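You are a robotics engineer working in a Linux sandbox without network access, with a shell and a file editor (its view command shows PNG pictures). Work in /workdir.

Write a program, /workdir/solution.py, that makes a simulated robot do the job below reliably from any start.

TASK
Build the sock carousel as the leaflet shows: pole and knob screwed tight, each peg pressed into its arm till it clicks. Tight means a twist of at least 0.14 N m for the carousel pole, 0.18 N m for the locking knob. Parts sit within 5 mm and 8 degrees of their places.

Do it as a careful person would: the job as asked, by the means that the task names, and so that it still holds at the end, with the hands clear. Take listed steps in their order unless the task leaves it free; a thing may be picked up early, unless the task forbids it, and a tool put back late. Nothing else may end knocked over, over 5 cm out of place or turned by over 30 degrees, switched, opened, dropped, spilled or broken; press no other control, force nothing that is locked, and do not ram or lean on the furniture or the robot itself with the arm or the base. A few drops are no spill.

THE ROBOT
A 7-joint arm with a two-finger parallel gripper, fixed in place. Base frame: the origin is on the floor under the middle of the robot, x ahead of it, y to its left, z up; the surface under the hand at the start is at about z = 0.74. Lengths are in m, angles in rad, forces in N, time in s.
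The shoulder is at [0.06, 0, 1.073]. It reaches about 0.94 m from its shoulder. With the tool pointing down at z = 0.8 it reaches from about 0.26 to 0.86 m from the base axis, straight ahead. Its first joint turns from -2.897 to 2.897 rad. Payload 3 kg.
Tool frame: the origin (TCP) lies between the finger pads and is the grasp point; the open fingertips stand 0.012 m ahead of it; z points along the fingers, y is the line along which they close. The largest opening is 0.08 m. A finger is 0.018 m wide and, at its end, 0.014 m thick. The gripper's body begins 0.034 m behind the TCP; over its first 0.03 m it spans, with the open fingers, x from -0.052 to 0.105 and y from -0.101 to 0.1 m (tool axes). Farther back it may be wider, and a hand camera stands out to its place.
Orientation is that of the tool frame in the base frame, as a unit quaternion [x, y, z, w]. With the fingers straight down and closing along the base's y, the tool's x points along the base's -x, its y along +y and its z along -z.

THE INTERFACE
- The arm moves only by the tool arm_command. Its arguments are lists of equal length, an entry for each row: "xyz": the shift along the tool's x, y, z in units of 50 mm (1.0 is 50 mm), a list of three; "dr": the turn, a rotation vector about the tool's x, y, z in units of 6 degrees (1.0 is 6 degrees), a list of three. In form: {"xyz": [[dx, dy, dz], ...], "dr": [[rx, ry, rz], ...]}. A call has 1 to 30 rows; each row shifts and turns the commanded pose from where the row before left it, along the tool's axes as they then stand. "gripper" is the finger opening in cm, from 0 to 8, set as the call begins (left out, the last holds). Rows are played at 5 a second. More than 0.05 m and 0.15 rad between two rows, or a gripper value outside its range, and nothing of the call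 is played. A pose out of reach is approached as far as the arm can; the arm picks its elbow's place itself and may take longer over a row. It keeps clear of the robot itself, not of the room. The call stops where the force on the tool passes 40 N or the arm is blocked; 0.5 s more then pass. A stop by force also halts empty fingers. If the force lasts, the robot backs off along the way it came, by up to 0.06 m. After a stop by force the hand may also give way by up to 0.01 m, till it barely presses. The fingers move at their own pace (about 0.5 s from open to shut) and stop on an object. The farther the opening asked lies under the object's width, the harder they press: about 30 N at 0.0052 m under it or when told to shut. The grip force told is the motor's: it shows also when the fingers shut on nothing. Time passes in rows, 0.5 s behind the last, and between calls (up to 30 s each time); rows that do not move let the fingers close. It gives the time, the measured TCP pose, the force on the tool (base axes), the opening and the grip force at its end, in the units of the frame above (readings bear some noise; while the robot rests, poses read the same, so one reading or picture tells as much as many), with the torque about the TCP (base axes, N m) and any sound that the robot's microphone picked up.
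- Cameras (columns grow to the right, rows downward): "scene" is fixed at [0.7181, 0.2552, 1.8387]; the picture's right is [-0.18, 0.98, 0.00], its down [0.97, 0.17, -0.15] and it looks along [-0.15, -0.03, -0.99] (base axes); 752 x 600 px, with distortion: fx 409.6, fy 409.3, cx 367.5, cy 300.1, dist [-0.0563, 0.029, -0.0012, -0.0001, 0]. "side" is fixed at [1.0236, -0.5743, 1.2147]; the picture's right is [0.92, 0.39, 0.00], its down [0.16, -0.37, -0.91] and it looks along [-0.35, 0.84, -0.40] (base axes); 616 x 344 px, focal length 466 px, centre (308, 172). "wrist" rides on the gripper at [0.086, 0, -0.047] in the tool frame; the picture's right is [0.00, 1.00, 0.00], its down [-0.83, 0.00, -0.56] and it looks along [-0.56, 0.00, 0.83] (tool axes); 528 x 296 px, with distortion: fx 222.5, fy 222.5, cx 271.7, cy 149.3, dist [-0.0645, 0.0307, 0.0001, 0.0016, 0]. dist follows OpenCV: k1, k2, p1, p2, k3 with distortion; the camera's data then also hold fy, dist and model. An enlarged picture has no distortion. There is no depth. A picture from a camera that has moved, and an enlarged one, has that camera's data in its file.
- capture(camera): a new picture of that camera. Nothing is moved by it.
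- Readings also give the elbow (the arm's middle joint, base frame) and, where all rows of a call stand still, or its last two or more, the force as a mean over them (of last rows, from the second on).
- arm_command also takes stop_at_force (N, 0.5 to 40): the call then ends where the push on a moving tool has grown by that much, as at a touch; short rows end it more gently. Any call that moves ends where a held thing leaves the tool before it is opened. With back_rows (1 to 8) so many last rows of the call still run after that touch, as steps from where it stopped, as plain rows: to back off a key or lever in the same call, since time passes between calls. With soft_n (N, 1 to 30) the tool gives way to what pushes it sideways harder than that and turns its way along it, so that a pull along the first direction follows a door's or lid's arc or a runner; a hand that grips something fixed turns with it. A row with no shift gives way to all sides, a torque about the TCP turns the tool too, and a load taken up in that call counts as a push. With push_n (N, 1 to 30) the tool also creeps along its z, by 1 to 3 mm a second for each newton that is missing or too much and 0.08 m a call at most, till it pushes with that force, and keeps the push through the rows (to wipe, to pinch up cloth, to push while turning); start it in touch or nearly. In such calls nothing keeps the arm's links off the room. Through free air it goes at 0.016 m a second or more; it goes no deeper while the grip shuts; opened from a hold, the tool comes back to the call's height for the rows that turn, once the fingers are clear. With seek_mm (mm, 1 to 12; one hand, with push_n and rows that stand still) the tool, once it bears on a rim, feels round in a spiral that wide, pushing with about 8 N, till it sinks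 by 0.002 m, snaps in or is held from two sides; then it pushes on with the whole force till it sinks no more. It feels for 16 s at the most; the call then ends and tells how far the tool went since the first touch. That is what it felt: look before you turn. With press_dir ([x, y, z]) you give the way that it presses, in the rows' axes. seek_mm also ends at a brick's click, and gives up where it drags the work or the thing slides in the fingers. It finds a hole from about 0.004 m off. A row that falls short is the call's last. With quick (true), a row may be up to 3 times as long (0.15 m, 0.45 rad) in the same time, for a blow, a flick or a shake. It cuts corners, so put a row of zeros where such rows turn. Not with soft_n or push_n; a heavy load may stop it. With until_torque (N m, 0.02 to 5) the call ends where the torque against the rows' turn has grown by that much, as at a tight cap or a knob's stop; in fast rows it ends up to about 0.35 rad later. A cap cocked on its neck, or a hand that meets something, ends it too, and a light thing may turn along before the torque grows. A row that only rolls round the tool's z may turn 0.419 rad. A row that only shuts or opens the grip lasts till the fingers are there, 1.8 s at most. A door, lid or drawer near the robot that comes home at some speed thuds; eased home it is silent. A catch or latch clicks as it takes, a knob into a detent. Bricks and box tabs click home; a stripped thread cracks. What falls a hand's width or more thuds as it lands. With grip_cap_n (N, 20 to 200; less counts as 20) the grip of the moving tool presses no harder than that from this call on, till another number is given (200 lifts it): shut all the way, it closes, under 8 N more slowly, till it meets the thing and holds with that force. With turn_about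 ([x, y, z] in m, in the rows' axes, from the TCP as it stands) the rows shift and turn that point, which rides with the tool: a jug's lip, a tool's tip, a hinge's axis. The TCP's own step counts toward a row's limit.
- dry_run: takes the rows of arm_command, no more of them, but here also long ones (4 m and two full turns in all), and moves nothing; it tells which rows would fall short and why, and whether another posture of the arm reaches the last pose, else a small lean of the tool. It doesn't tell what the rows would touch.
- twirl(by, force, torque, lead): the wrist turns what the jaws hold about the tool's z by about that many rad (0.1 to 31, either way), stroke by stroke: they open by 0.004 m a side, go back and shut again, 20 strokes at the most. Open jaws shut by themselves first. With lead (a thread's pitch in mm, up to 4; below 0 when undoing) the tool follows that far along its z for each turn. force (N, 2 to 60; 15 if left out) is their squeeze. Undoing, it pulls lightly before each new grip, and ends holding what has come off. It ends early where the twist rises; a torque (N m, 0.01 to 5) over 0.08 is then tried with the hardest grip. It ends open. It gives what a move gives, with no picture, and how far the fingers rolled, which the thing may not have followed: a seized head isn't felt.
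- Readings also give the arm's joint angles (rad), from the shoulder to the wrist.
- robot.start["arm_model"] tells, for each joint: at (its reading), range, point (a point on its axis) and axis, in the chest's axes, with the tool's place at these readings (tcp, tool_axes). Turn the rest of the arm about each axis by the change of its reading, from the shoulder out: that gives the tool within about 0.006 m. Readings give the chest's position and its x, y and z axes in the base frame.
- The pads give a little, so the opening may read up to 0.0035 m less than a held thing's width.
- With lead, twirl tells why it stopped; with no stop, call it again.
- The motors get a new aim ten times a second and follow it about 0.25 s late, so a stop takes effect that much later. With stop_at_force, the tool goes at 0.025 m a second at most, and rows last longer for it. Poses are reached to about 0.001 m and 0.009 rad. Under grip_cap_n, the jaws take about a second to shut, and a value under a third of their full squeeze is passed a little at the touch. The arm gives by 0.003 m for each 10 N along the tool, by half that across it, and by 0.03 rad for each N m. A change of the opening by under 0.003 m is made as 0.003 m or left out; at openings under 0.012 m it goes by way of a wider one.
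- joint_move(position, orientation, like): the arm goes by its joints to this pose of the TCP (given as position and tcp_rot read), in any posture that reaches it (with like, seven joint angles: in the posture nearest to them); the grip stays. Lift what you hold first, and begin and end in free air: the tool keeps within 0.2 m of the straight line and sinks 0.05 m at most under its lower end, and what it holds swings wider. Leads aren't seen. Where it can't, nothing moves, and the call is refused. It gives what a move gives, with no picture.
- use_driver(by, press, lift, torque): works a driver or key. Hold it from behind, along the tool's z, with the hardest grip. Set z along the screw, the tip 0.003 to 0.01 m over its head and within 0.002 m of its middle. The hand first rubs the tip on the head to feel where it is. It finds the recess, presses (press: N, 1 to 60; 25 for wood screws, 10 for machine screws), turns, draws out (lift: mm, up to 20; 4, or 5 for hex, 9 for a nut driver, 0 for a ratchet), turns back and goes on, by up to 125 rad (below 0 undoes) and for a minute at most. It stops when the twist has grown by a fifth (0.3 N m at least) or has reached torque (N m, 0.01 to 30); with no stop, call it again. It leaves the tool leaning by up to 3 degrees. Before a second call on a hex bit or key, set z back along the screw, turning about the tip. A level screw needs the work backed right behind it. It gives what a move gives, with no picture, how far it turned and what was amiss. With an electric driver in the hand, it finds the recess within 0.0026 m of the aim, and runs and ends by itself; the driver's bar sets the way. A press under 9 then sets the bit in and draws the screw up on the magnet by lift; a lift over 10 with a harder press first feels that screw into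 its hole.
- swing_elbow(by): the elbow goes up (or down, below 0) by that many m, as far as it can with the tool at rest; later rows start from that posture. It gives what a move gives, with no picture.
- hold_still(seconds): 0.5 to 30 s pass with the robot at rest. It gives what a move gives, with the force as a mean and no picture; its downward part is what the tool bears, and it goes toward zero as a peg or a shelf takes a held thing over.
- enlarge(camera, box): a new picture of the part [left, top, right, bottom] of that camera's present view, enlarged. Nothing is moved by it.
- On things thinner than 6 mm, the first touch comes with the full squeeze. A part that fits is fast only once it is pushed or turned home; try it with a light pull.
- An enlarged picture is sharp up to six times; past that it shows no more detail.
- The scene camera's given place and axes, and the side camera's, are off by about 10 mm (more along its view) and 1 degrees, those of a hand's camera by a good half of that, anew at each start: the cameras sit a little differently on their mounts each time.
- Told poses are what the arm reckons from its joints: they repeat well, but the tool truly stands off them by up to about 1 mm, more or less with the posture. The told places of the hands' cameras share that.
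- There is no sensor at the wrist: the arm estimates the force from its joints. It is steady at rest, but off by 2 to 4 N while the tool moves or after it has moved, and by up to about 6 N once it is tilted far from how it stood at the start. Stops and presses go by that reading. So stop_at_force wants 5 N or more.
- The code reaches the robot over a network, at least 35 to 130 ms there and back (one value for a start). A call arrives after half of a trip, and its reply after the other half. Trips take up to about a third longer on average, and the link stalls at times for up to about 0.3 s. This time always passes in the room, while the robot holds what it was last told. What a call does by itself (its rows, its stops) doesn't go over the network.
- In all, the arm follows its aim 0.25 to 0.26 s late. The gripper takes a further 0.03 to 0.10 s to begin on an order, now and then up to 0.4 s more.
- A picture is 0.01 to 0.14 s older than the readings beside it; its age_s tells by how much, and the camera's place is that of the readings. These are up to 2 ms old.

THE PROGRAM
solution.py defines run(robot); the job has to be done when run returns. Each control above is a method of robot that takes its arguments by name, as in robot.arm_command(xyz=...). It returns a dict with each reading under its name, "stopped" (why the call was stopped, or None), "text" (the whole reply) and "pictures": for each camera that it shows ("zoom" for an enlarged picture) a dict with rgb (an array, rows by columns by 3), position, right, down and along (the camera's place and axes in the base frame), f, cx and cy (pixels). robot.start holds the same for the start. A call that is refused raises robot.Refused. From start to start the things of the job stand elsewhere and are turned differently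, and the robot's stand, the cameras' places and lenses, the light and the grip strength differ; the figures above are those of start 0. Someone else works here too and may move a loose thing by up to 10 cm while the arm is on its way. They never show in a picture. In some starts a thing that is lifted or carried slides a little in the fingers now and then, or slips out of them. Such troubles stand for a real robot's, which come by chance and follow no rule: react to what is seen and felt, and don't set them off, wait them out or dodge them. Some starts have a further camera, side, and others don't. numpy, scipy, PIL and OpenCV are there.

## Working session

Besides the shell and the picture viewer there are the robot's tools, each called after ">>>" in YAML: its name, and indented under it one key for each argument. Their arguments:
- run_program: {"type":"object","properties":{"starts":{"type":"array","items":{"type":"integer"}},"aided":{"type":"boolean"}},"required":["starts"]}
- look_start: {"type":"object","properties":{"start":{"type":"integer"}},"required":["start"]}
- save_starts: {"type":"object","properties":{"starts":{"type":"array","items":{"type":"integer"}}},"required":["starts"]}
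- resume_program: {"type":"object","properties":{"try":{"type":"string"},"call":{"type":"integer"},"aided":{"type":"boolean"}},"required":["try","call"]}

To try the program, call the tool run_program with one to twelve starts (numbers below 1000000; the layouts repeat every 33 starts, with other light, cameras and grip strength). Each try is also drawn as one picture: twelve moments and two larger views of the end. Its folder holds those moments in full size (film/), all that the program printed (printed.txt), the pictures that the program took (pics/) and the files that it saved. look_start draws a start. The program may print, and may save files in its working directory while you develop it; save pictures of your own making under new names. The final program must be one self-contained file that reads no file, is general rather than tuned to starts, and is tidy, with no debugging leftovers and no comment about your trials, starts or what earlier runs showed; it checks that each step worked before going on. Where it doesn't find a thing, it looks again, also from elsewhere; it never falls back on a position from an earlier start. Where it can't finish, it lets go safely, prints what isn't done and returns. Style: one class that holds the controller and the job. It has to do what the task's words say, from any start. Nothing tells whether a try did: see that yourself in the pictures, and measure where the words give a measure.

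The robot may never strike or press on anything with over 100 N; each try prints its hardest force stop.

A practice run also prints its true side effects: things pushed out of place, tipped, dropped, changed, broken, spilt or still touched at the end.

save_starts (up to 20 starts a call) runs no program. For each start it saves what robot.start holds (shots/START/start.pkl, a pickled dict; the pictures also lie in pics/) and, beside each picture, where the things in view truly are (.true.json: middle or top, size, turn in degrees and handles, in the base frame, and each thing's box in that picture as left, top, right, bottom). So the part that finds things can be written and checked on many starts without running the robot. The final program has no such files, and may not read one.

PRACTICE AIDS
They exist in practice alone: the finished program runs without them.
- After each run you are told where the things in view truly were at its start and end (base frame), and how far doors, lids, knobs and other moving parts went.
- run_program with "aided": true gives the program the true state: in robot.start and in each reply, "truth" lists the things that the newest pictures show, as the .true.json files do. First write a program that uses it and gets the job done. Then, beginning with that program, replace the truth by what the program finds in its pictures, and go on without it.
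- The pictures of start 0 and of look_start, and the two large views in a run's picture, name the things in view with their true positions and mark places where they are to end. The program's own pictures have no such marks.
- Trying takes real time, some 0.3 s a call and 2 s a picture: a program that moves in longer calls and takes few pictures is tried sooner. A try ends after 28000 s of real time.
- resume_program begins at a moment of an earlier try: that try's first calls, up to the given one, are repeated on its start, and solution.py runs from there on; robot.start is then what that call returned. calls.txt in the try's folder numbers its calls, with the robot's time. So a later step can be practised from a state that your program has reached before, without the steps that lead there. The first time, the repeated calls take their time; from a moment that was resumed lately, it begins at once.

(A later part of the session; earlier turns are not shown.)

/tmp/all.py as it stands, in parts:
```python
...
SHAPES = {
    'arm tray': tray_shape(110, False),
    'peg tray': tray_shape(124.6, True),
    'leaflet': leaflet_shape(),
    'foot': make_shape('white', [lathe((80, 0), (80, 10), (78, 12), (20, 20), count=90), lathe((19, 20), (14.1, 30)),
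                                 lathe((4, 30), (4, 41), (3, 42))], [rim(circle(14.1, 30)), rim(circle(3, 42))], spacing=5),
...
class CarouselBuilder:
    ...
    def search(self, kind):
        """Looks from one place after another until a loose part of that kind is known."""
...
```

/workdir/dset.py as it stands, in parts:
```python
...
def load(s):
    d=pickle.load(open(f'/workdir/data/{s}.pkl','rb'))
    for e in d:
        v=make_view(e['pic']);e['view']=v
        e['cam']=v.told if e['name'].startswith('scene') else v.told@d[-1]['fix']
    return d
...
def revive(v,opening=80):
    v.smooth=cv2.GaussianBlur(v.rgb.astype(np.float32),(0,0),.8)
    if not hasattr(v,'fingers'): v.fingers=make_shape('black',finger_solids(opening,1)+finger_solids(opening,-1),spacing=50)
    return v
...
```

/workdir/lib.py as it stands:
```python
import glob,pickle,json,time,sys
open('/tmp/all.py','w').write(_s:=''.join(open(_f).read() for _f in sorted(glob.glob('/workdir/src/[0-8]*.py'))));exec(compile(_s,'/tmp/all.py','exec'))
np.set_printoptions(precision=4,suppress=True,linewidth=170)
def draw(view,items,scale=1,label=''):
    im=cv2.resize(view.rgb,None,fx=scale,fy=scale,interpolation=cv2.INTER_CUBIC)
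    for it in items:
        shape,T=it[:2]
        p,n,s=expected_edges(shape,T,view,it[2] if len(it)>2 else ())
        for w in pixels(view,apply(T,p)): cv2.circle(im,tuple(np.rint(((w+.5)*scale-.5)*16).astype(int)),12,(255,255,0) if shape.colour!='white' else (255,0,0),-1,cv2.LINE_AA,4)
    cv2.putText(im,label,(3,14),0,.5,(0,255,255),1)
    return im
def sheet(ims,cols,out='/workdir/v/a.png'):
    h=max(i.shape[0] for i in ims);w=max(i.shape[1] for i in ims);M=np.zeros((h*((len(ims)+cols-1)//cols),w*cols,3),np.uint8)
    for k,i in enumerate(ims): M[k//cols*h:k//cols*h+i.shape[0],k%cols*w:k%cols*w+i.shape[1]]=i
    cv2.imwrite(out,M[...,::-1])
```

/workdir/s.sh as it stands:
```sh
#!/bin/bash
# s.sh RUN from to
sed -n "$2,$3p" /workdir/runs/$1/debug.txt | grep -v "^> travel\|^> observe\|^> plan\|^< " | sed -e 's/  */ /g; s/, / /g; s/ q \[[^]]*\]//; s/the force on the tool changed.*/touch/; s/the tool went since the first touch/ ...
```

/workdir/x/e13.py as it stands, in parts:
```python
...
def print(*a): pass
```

```bash
cd /workdir; n=$(grep -n "^! travel" runs/036_start69/debug.txt | head -1 | cut -d: -f1); ./s.sh 036_start69 $((n-7)) $((n+26)) | cut -c1-140; cat > a4.py <<'E'
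import glob,re,numpy as np,collections
D=collections.defaultdict(list)
for f in sorted(glob.glob('runs/029*/debug.txt')+glob.glob('runs/03[256]*/debug.txt')):
    ck=False
    for l in open(f):
        if l.startswith('> check_seated'): ck=True
        elif ck and l.startswith('  fit'):
            m=re.search(r'fit (\w+) .*match \[([\d.]+).*? n (\d+)',l);D[m.group(1)].append((float(m.group(2)),int(m.group(3)),f[14:16]));ck=False
for k,v in D.items(): print(k,len(v),np.percentile([a[0] for a in v],[5,50]),sorted(v)[:7],'least n',sorted(a[1] for a in v)[:4])
E
python3 a4.py
```

```text
 .31 84.1 [742.9 143.2 826.5] F [0.1 1.7 -2.2] Mz -0.17 o 0.0209
> insert
 .32 91.1 [612.6 303.1 857.4] F [0.9 1.5 2.3] Mz 0.21 o 0.0206
 .33 97.7 [469.9 370.7 891.6] F [-0.6 0.9 3.6] Mz 0.09 o 0.0206
 .34 99.2 [448.7 374.9 901.8] F [-0.1 0.6 4.0] Mz -0.09 o 0.0 stopped in row 4: the held thing left the tool; the commanded pose is now the 
! travel RuntimeError('the pole is not in the fingers')
 .35 100.0 [448.9 374.9 901.9] F [-0.1 0.6 4.0] Mz -0.09 o 0.0
 .36 101.1 [448.9 374.9 901.9] F [0.0 0.6 4.0] Mz -0.1 o 0.0799
> check_seated pole pole
look 12
 fit pole [12] match [0.48] n 123 [-0.5 1.6 -0.1] [-0.1 -0. 0. 0. ] at [441.6 373.3 774.9] tilt 0.1
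@ 37 advance pole 0
> screw_pole pole
> twirl pole 0.152 0.026
 .38 102.4 [448.9 374.9 901.9] F [0.0 0.5 3.9] Mz -0.1 o 0.0265
 .39 106.6 [441.8 373.8 972.2] F [-1.7 -1.2 1.9] Mz 0.14 o 0.0265
look 13
 fit pole [13] match [0.11] n 89 [ 1.2 -0.6 -1. ] [-0. -0. -0. -0.] at [442.8 372.7 773.9] tilt 0.1
 fit pole [13] match [0.11] n 93 [-2. -6.8 0.8] [ 0. -0. 0. 0.] at [439.6 366.5 775.7] tilt 0.1
> locate_carousel
> view_from 0.38
 .41 111.3 [ 432.7 321. 1116.9] F [-1.1 -0.8 0.8] Mz -0.05 o 0.0265
look 14
 fit foot [14] match [1.] n 52 [ 0.2 2.5 -0. ] [-0. 0. 0.1 0. ] at [442.2 374.3 740. ] tilt 0.0
! twirl RuntimeError('the pole is not seen on the carousel')
@ 42 advance pole 1
> screw_pole pole
> twirl pole 0.152 0.026
pole 40 [0.805 0.93 ] [(0.48, 123, '69'), (0.71, 90, '74'), (0.81, 54, '38'), (0.81, 85, '44'), (0.83, 115, '35'), (0.86, 90, '41'), (0.86, 92, '77')] least n [54, 54, 85, 89]
hub 39 [0.847 0.91 ] [(0.8, 167, '33'), (0.82, 193, '75'), (0.85, 192, '40'), (0.86, 191, '82'), (0.87, 192, '51'), (0.88, 195, '52'), (0.89, 193, '67')] least n [166, 167, 169, 187]
arm 190 [0.76 0.91] [(0.66, 128, '67'), (0.69, 130, '79'), (0.7, 123, '33'), (0.72, 129, '74'), (0.73, 129, '39'), (0.74, 86, '75'), (0.75, 87, '79')] least n [79, 79, 79, 80]
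knob 38 [0.864 0.97 ] [(0.81, 75, '40'), (0.83, 78, '66'), (0.87, 77, '74'), (0.89, 75, '39'), (0.91, 75, '37'), (0.92, 73, '44'), (0.93, 75, '34')] least n [73, 74, 75, 75]
peg 189 [0.874 0.98 ] [(0.0, 30, '82'), (0.6, 30, '42'), (0.76, 51, '42'), (0.77, 44, '34'), (0.81, 32, '66'), (0.84, 45, '42'), (0.85, 48, '39')] least n [19, 26, 27, 27]
```

```bash
cd /workdir && f(){ n=$(grep -n "^! $2" runs/$1/debug.txt | sed -n "${5:-1}p" | cut -d: -f1); echo "== $1"; ./s.sh $1 $((n-$3)) $((n+$4)) | cut -c1-125; }; f 036_start74 insert 16 0 | grep -v "^ \."; f 036_start75 insert 6 22 | grep -v "^ \.\|^>"; f 036_start75 insert 16 0 3| grep -v "^>"; f 036_start80 travel 6 8; f 036_start82 insert 18 36 | grep -v "^> \|^look"; sed -n '/def view_from/,/def in_sight/p' src/55_see.py | head -40
```

```text
== 036_start74
look 21
 fit hub [21] match [0.85] n 169 [ 0.5 -0.1 -0.1] [-0.1 -0.3 -0.1 0. ] at [509.9 286.7 956.8] tilt 0.3
 fit pole [21] match [0.58] n 38 [ 0.2 -0. -0. ] [0. 0. 0. 0.] at [510.5 286.7 770. ] tilt 0.2
look 22
 fit hub [22] match [0.86] n 170 [ 0.3 -0.1 0.1] [-0. -0.3 -0.2 0. ] at [510.5 285.7 950.3] tilt 0.2
 fit pole [22] match [0.5] n 38 [ 0.1 -0.2 -0. ] [0. 0. 0. 0.] at [510.5 286.5 770. ] tilt 0.2
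 fit pole [22] match [0.5] n 38 [ 0.1 -0.2 -0. ] [-0. 0. 0. 0.] at [510.6 286.4 770. ] tilt 0.2
> locate_carousel
> view_from 0.38
look 23
 fit foot [23] match [1.] n 53 [ 3.1 1.8 -0. ] [-0. 0. 0.1 0. ] at [513.4 288.3 739.7] tilt 0.0
! insert RuntimeError('the pole is not seen in its place')
== 036_start75
look 20
 fit hub [20] match [0.5] n 175 [ 0.5 -0.5 0. ] [-0.3 0.4 0.2 -0. ] at [386.6 581.4 957. ] tilt 0.4
 fit hub [20] match [0.51] n 177 [ 0.6 -0.6 -0. ] [-0.3 0.4 0.1 -0. ] at [386.5 581.2 957.1] tilt 0.3
! insert RuntimeError('the hub is not seen in the fingers')
@ 91 advance hub 1
look 21
 fit hub [21] match [0.53] n 173 [0.5 0. 0.2] [-0.3 0.6 -0.4 -0. ] at [387.7 581.2 957.7] tilt 0.3
 fit hub [21] match [0.57] n 174 [ 0.5 -0. 0.2] [-0.3 0.6 -0.4 -0. ] at [387.7 581.2 957.7] tilt 0.3
! insert RuntimeError('the hub is not seen in the fingers')
@ 95 advance hub 2
== 036_start75
 fit arm [95] match [0.89] n 132 [-0.6 0.2 -0.3] [ 0.2 -0.5 0.2 0. ] at [387.2 581.4 895.1] tilt 1.0
 .448 1153.2 [313.4 467.5 993.6] F [2.2 3.9 -0.5] Mz 0.5 o 0.0205
 .449 1154.6 [313.6 467.3 973.9] F [3.1 2.2 -2.1] Mz 0.32 o 0.0205
look 96
 fit peg [96] match [0.83] n 60 [-0.3 0.7 -0.1] [-0.3 0.9 0.8 3.4] at [307.1 468.7 918.4] tilt 1.2
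 fit arm [96] match [0.91] n 137 [-0.6 0.2 -0.7] [-1.2 0.1 -0. 0. ] at [387.8 581.8 894.7] tilt 1.5
 .451 1155.6 [314. 468. 966.3] F [3.6 2.6 -1.3] Mz 0.41 o 0.0205
look 97
 fit peg [97] match [0.85] n 55 [-0.2 0.6 -0. ] [ -0.3 1.3 1.3 -39.2] at [308. 469.9 910.7] tilt 0.6
 fit arm [97] match [0.88] n 136 [ 0.1 -0. 0.2] [-0.1 0.1 -0. -0. ] at [387.8 581.7 895. ] tilt 1.6
 .453 1156.5 [314. 467.7 960.7] F [1.4 4.4 -0.4] Mz 0.49 o 0.0205
 .454 1157.7 [314. 467.4 956.5] F [0.5 1.5 2.7] Mz 0.21 o 0.0205 stopped in row 3: touch
 .455 1174.2 [320.6 466.5 950.7] F [2.1 5.3 1.6] Mz 0.43 o 0.0205 went: [0.0067 -0.0011 -0.0057] stopped in row 2: it sank an
 .456 1175.4 [321.2 466.2 949.6] F [5.1 4.5 0.1] Mz 0.34 o 0.0208 stopped in row 3: touch
 .457 1177.8 [320.4 466.4 992.9] F [1.2 4.3 -1.0] Mz 0.39 o 0.0208
! insert RuntimeError('the peg does not go in')
== 036_start80
 .60 168.8 [485.6 475. 922.5] F [-0.8 2.1 -0.9] Mz -0.01 o 0.0261
 .61 169.8 [485.2 474.8 967.8] F [-1.9 2.8 -1.2] Mz 0.1 o 0.0261
> tighten_pole pole
 .62 170.8 [485.2 474.9 967.7] F [-1.9 2.8 -1.2] Mz 0.1 o 0.0499
 .63 173.6 [ 521. 474.6 1002.4] F [0.6 1.6 -1.8] Mz 0.18 o 0.0499
! travel RuntimeError('there is no free way for the hand')
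@ 63 advance pole 1
> screw_pole pole
> tighten_pole pole
 .64 176.9 [519.6 466.3 918.8] F [1.0 -0.9 -1.9] Mz 0.2 o 0.0499
look 18
 fit pole [18] match [0.88] n 51 [-0.1 -0.7 -0.4] [0. 0. 0. 0.] at [486.2 474.7 770.1] tilt 0.2
 .66 179.4 [487.9 474.7 890.7] F [0.3 0.1 -1.4] Mz 0.48 o 0.0499
== 036_start82
 fit arm [96] match [0.89] n 138 [-0.2 0.1 -0.4] [ 0.2 -0.4 0.3 0. ] at [450.4 385.1 895.5] tilt 1.2
 .443 1233.7 [365.3 277.1 991. ] F [2.1 -1.5 2.2] Mz -0.04 o 0.022
 .444 1235.1 [365.4 277.6 970.2] F [0.5 -1.5 2.4] Mz -0.03 o 0.022
 fit peg [97] match [0.9] n 41 [-0.8 0.4 -0.4] [-0. 0.2 0.2 -4.6] at [363.9 279.5 916.6] tilt 0.4
 fit arm [97] match [0.87] n 60 [-0. 0.8 -0.1] [-0.4 -0.4 -0.2 0. ] at [451.5 384.3 894.5] tilt 0.8
 .446 1236.1 [365.4 276.4 964.3] F [1.6 -1.4 3.4] Mz 0.22 o 0.022
 fit peg [98] match [0.9] n 41 [-0.9 0.5 -0.2] [-0. 0.1 0.2 3.2] at [363.7 278.4 910.5] tilt 0.2
 fit arm [98] match [0.9] n 63 [-0. 0.1 -0.1] [-0. -0.3 0.1 0. ] at [451.3 384.5 893.6] tilt 0.6
 .448 1237.1 [365.3 277.3 959.1] F [1.6 -0.4 3.0] Mz 0.26 o 0.022
 .449 1237.9 [365.5 277.1 959.1] F [1.6 -0.5 2.5] Mz 0.2 o 0.022
 .450 1239.1 [365.5 276.6 954.4] F [2.1 -1.8 5.6] Mz 0.12 o 0.022 stopped in row 3: touch
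 .451 1252.8 [363.7 278. 931.6] F [1.7 -1.5 4.1] Mz 0.1 o 0.0209 went: [-0.0019 0.0012 -0.0227] stopped in row 2: it sank and
 .452 1253.8 [363.3 277.7 930.1] F [1.9 -0.5 2.4] Mz 0.07 o 0.0209 stopped in row 2: touch
 .453 1257.0 [363. 278.1 992.2] F [2.1 -1.6 1.1] Mz -0.15 o 0.0209
! insert RuntimeError('the peg does not go in')
@ 453 advance peg 1
 .454 1259.2 [372.8 189.2 969. ] F [1.4 -0.4 1.8] Mz 0.05 o 0.0209
 fit arm [99] match [0.88] n 140 [-0. 3.8 -0.6] [0.1 0.4 2.4 0. ] at [449.8 385.6 894.1] tilt 0.9
 .456 1261.1 [368.8 275.2 992. ] F [1.3 -1.3 0.8] Mz 0.03 o 0.0209
 .457 1262.6 [368.3 275.1 971. ] F [2.3 -1.0 2.2] Mz 0.03 o 0.0209
 fit peg [100] match [0.91] n 34 [ 0.5 0.7 -0.1] [-0. 0. 0.2 -3.3] at [365.9 277.7 918.3] tilt 0.3
 fit arm [100] match [0.92] n 59 [-0. 0.6 -0.1] [-0.3 -0.3 -0.1 0. ] at [450.6 385. 893.3] tilt 0.8
 .459 1263.7 [369.9 273.5 962.4] F [2.7 -0.9 1.6] Mz 0.18 o 0.0209
 fit peg [101] match [0.89] n 35 [0.4 0.6 0.2] [ 0. -0.1 0.2 -0.1] at [367.3 275.8 909.7] tilt 0.3
 fit arm [101] match [0.94] n 62 [-0. 0.2 -0.1] [-0.1 -0.2 0.1 0. ] at [450.6 385. 892.7] tilt 0.8
 .461 1264.8 [369.4 273.6 957.5] F [1.4 -1.1 1.7] Mz -0.02 o 0.0209
 .462 1265.6 [369.5 273.7 957.8] F [1.4 -1.1 1.8] Mz -0.01 o 0.0209
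 .463 1266.4 [370.5 275. 957.9] F [1.2 -1.2 1.8] Mz -0.05 o 0.0209
 .464 1267.2 [370.4 273.7 956.7] F [1.6 -1.5 2.2] Mz -0.01 o 0.0209
 .465 1268.3 [369.4 273.5 953.3] F [1.9 -1.8 5.0] Mz 0.0 o 0.0209 stopped in row 3: touch
 .466 1281.0 [368.7 268.7 919.7] F [1.1 -1.8 6.0] Mz -0.24 o 0.0207 went: [-0.0008 -0.0049 -0.0335] stopped in row 2: it sank
 .467 1281.8 [368.7 268.6 922.1] F [2.4 -1.3 2.0] Mz -0.09 o 0.0207
 .468 1282.8 [368.7 268.6 922. ] F [2.1 -1.1 1.8] Mz -0.09 o 0.0317 heard: thud
 .469 1284.0 [399.6 243.1 942.8] F [0.1 -0.7 2.4] Mz -0.02 o 0.0317
 fit peg [102] match [0.] n 30 [-0. 0. 0.2] [-0. -0. -0. -0.1] at [367.2 276.1 856.4] tilt 0.2
! check_seated RuntimeError('the peg has not stayed in its place')
@ 470 advance peg 2
    def view_from(self, target, distance, direction=-Z, like=None):
        """Takes the camera to where it sees target, past what is held, from about that distance and direction."""
        sight, tools, costs = self.mount[:3, :3] @ unit((0.4 if self.held else 0, -0.08, 1)), [], []
        like, weight = (self.aim, 0.08) if like is None else (like, 1.5)
        for azimuth, pitch, part in itertools.product(np.arange(0, 360, 20) * DEG, np.arange(-10, 65, 10) * DEG, (1, 0.85, 1.2)):
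            axes = facing_down(azimuth, pitch)
            tools.append(pose(target - axes @ (part * distance * sight + self.mount[:3, 3]), axes))
            costs.append(3 * angle_between(axes @ sight, direction) ** 2 + 0.3 * (part != 1)
                         + weight * np.linalg.norm(turn_between(like, tools[-1])) ** 2)
        joints, strains = best_postures(tools, 48)
        costs, obstacles = 2 * strains + costs + self.whim(len(costs)), self.obstacles()
        costs[self.above_ground(np.array(tools), np.vstack([self.load(), hand_corners(0.08)])) < 0.04] = np.inf
        for k in np.argsort(costs)[:np.isfinite(costs).sum()]:
            if self.leeway(tools[k], obstacles, joints[k]) > 0.02:
                return self.travel(tools[k])
        raise RuntimeError('there is no place to look from')

    def in_sight(self, base, tool):
```

```bash
cd /workdir && f(){ n=$(grep -n "^! $2" runs/$1/debug.txt | sed -n "${5:-1}p" | cut -d: -f1); echo "== $1"; ./s.sh $1 $((n-$3)) $((n-$4)) | cut -c1-135; }; f 036_start82 insert 42 22 | grep -v "^> \|tray"; f 036_start75 insert 38 19 3 | grep -v "^> \|tray"; python3 - <<'E'
from dset import *
ims=[]
for run,ns in (('036_start82',(95,98,101)),('036_start75',(94,96,97))):
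    L=pickle.load(open(f'runs/{run}/log.pkl','rb'))
    for n in ns:
        v=revive(L[n]['view']);ims.append(draw(v,[(SHAPES[k],T) for k,T,m in v.fits if 'tray' not in k],1,run[-2:]+' '+str(n)))
sheet(ims,3)
E
```

```text
== 036_start82
 .432 1204.9 [692.8 269.5 805.3] F [-0.1 -0.9 -1.4] Mz -0.11 o 0.0337
 plan peg [697. 242. 755.] c1.2 slant 23 lean 0 w22 o36 2 in_hand [-44.8 0. 29.4]
 .433 1208.3 [693.1 269.7 805.2] F [0.1 -0.8 -1.3] Mz -0.08 o 0.0365
 .434 1210.8 [705.5 228.6 819.3] F [0.8 -1.4 1.7] Mz -0.06 o 0.0365
look 95
 fit peg [95] match [0.76] n 55 [-6.1 -3.7 -1.1] [ -3.7 -4.7 -16.7 4.7] at [683.2 274.5 744.9] tilt 76.8
 fit peg [84 95] match [0. 0.87] n 79 [-0.3 0.1 -0.3] [-0.8 0.7 0.1 -6.4] at [682.7 274.5 744.2] tilt 76.1
 plan peg [691. 239. 753.] c1.1 slant 15 lean 0 w22 o36 2 in_hand [-45.5 0. 28.1]
 .436 1215.4 [694.6 224. 819. ] F [1.5 -0.4 1.4] Mz 0.0 o 0.0365
 .437 1218.6 [694.2 225.1 759.4] F [0.9 -0.1 1.4] Mz -0.07 o 0.0365
 .438 1219.5 [694.5 225.3 759.5] F [0.5 -0.5 1.4] Mz -0.19 o 0.022
 .439 1222.5 [694.1 224.5 819.4] F [1.6 -0.8 0.2] Mz -0.06 o 0.022
== 036_start75
 plan peg [ 96. 649. 756.] c1.1 slant 30 lean 0 w22 o36 2 in_hand [41. -0. 35.]
 .439 1129.6 [115.4 639.9 802.4] F [1.4 2.5 1.2] Mz -0.04 o 0.0362
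 .440 1135.0 [ 94.3 663.6 820.3] F [1.7 2.0 1.7] Mz -0.18 o 0.0362
look 94
 fit peg [94] match [0.95] n 83 [1.4 0.8 0.9] [-1.3 1. -1.3 6.7] at [ 96.2 612.3 752.1] tilt 83.4
 fit peg [71 94] match [0. 0.94] n 83 [ 0. -0. 0.1] [-0.6 0.8 0. 6.7] at [ 96.2 612.2 752.6] tilt 84.0
 plan peg [ 97. 650. 757.] c1.0 slant 30 lean 0 w22 o36 2 in_hand [42.1 0. 36.6]
 .442 1138.7 [ 97.3 667.4 823.2] F [2.8 1.5 1.2] Mz -0.35 o 0.0362
 .443 1141.7 [ 96.8 666.8 763.6] F [0.7 3.1 1.9] Mz -0.13 o 0.0362
 .444 1142.6 [ 96.8 666.8 763.7] F [0.8 3.3 2.0] Mz -0.15 o 0.0205
 .445 1145.5 [ 97.3 667. 823.5] F [0.8 2.3 0.8] Mz -0.41 o 0.0205
```

View /workdir/v/a.png

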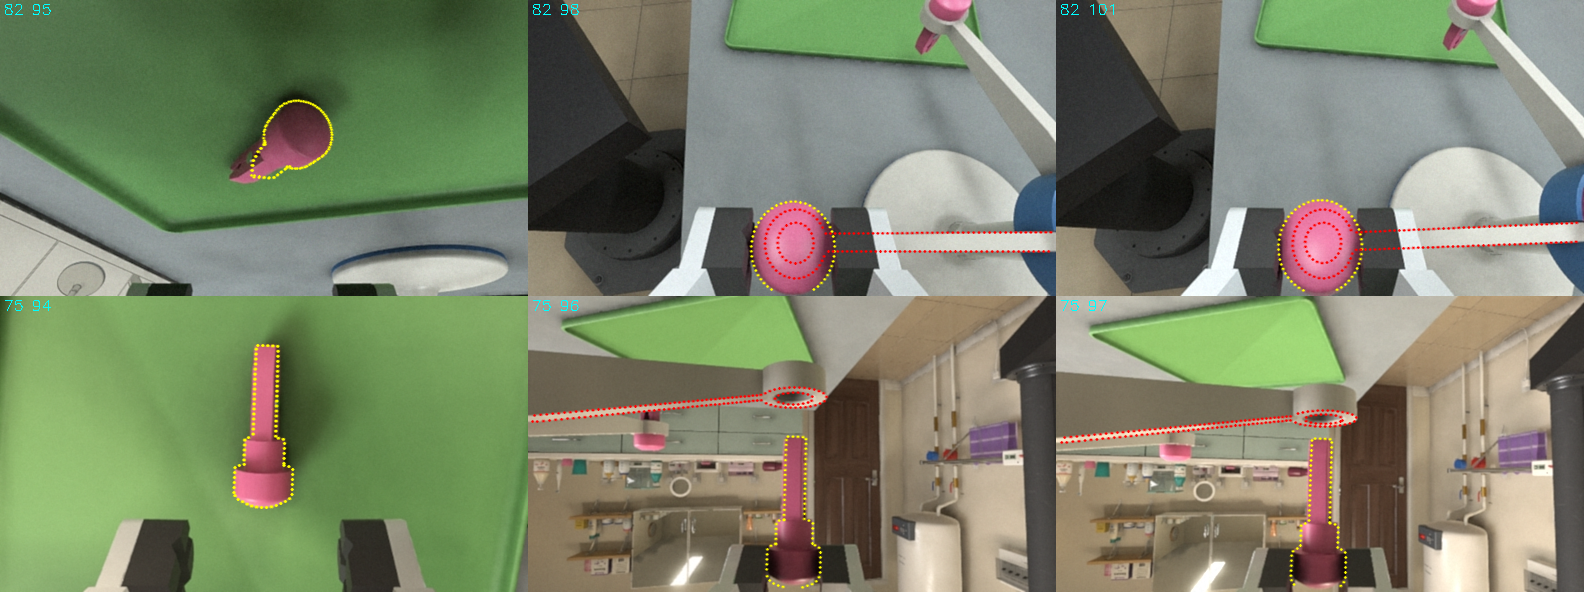

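```bash
cd /workdir && sed -n '/def in_sight/,/def fit(self/p' src/55_see.py | head -16; sed -n '/def fit_resting/,/def discover/p' src/55_see.py
```

```text
    def in_sight(self, base, tool):
        """Whether the camera would see the base well from that tool pose, past the fingers and their load. Of an arm, only the ring counts."""
        view = Record(**{**vars(self.wide), 'told': tool @ self.mount, 'fingers': self.fingers()})
        bodies = self.bodies(view, [Record(kind=self.held.kind, pose=tool @ self.held.in_hand), *self.others(base, self.held), base])
        points = expected_edges(*bodies[-1], view, bodies[:-1])[0]
        if base.kind != 'arm':
            return len(points) > 25
        steep = unit(view.told[:3, 3] - apply(base.pose, RING_RADIUS * X))[2] > 0.45
        return steep and (points[:, 0] > RING_RADIUS - 12 * MM).sum() > 20

    def fit(self, things, views, shift, tilt, spin, reach, frame=None):
    def fit_resting(self, thing, views, slack):
        """Refits a thing that stands or lies somewhere and is known to about slack mm."""
        if thing.kind in FIXTURES:
            result = self.fit([thing], views, (slack, slack, 0.1), 0.01, 0.01 if thing.kind == 'foot' else 0.4 * slack, 2 * slack)
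        elif lying(thing):
            result = self.fit([thing], views, (slack, slack, 3), 3 if thing.kind == 'pole' else 7, 2 * slack, 1.5 * slack)
        else:
            result = self.fit_standing(thing, views, slack)
        thing.pose = result.motion @ thing.pose
        if lying(thing) and thing.kind != 'arm':
            axis = thing.pose[:3, 2]
            thing.pose = pose(thing.pose[:3, 3], about_z(bearing(axis)) @ turn(angle_between(axis, Z) * Y))
        return result

    def fit_standing(self, thing, views, slack):
        """Fits a part as standing flat on the ground, unless it fits much better as propped on something."""
        before, spin = thing.pose, {'hub': 25, 'arm': slack, 'peg': 30}.get(thing.kind, 0.01)
        level = before[2, 3] if thing.kind == 'peg' else min(self.ground(self.middle(thing)[None])[0], TABLE + 0.02)
        thing.pose = flat = pose((*before[:2, 3], level), about_z(bearing(before[:3, 0])))
        result = self.fit([thing], views, (slack, slack, 0.5), 1, spin, 1.5 * slack)
        if result.match < 0.85 and result.count > 25 and thing.kind in ('hub', 'arm', 'knob'):
            thing.pose = before
            propped = self.fit([thing], views, (slack, slack, 6), 8, spin, 2 * slack)
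            if propped.match > max(0.65, result.match + 0.13):
                return propped
            thing.pose = flat
        return result

    def support(self, view, thing, sign, depth):
        """Which share of a thing is in sight, and how much of that has its colour."""
        stance = STANCES[thing.kind][0]
        points = apply(inverse(self.camera(view)) @ thing.pose @ inverse(stance.rest), stance.inner)
        found, seen = probe(view, sign, depth, points)
        return seen.mean(), 1.0 if thing.kind == 'pole' else found[seen, 0].sum() / max(seen.sum(), 1)

    def observe(self, view, kinds=SEARCH_ORDER):
        """Refits the loose things of these kinds that the view shows, forgets those that are gone and adds new ones."""
        for tray in self.known('peg tray') if self.carousel() else ():
            self.track(tray, view)
        signs = {kind: evidence(view, kind, self.camera(view)) for kind in kinds}
        sought = [thing for thing in self.things if thing.kind in kinds and not thing.attached and thing is not self.held]
        depth = depth_map(view, self.bodies(view, self.others(*sought)))
        doubtful = []
        for thing in sought:
            trust = self.confirm(view, thing, signs[thing.kind], depth)
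            if trust > 0.75:
                depth = self.covered(view, depth, thing)
            else:
                self.things = self.others(thing)
                doubtful.append((trust, thing))
        for kind in kinds:
            while len(self.known(kind)) < PART_COUNTS.get(kind, 1):
                thing = self.discover(view, kind, signs[kind], depth)
                if not thing:
                    break
                thing.misses = next((old.misses for _, old in doubtful if old.kind == kind), [])
                self.things.append(thing)
                depth = self.covered(view, depth, thing)
        for trust, thing in doubtful:
            rivals = self.known(thing.kind)
            if len(rivals) < PART_COUNTS.get(thing.kind, 1) and all(np.linalg.norm(self.middle(t) - self.middle(thing)) > 0.012 for t in rivals):
                if trust > 0.5:
                    self.things.append(thing)
                else:
                    self.forget(thing)

    def track(self, tray, view, slack=1.5):
        """Keeps up with a tray that may have been shifted. Returns whether the view shows enough of it."""
        before = tray.pose
        for slack, least_count in ((slack, 50), (8, 150)):
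            result = self.fit_resting(tray, [view], slack)
            if result.match > 0.55 and result.count > least_count:
                return True
            tray.pose = before
        return False

    def confirm(self, view, thing, sign, depth):
        """Refits a thing to a new view, and a lying one to its last view too where they agree. Returns the trust in it, 0 to 1."""
        if self.support(view, thing, sign, depth)[0] < 0.4:
            return 1.0
        before = thing.pose
        alone = self.fit_resting(thing, [view], 4)
        if alone.count < 15:
            thing.pose = before
            return 1.0
        single = thing.pose
        if lying(thing) and self.fit_resting(thing, [thing.view, view], 2).matches[1] < alone.match - 0.1:
            thing.pose = single
        thing.view = view
        return min(alone.match, 0.3 + 2 * self.support(view, thing, sign, depth)[1])

    def covered(self, view, depth, thing):
        """The depth map with the thing's own pixels set so that they count for nothing else."""
        own = depth_map(view, self.bodies(view, [thing])[1:])
        return np.where(own < np.minimum(depth + 0.02, 9), 0, depth)

    def discover(self, view, kind, sign, depth):
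```

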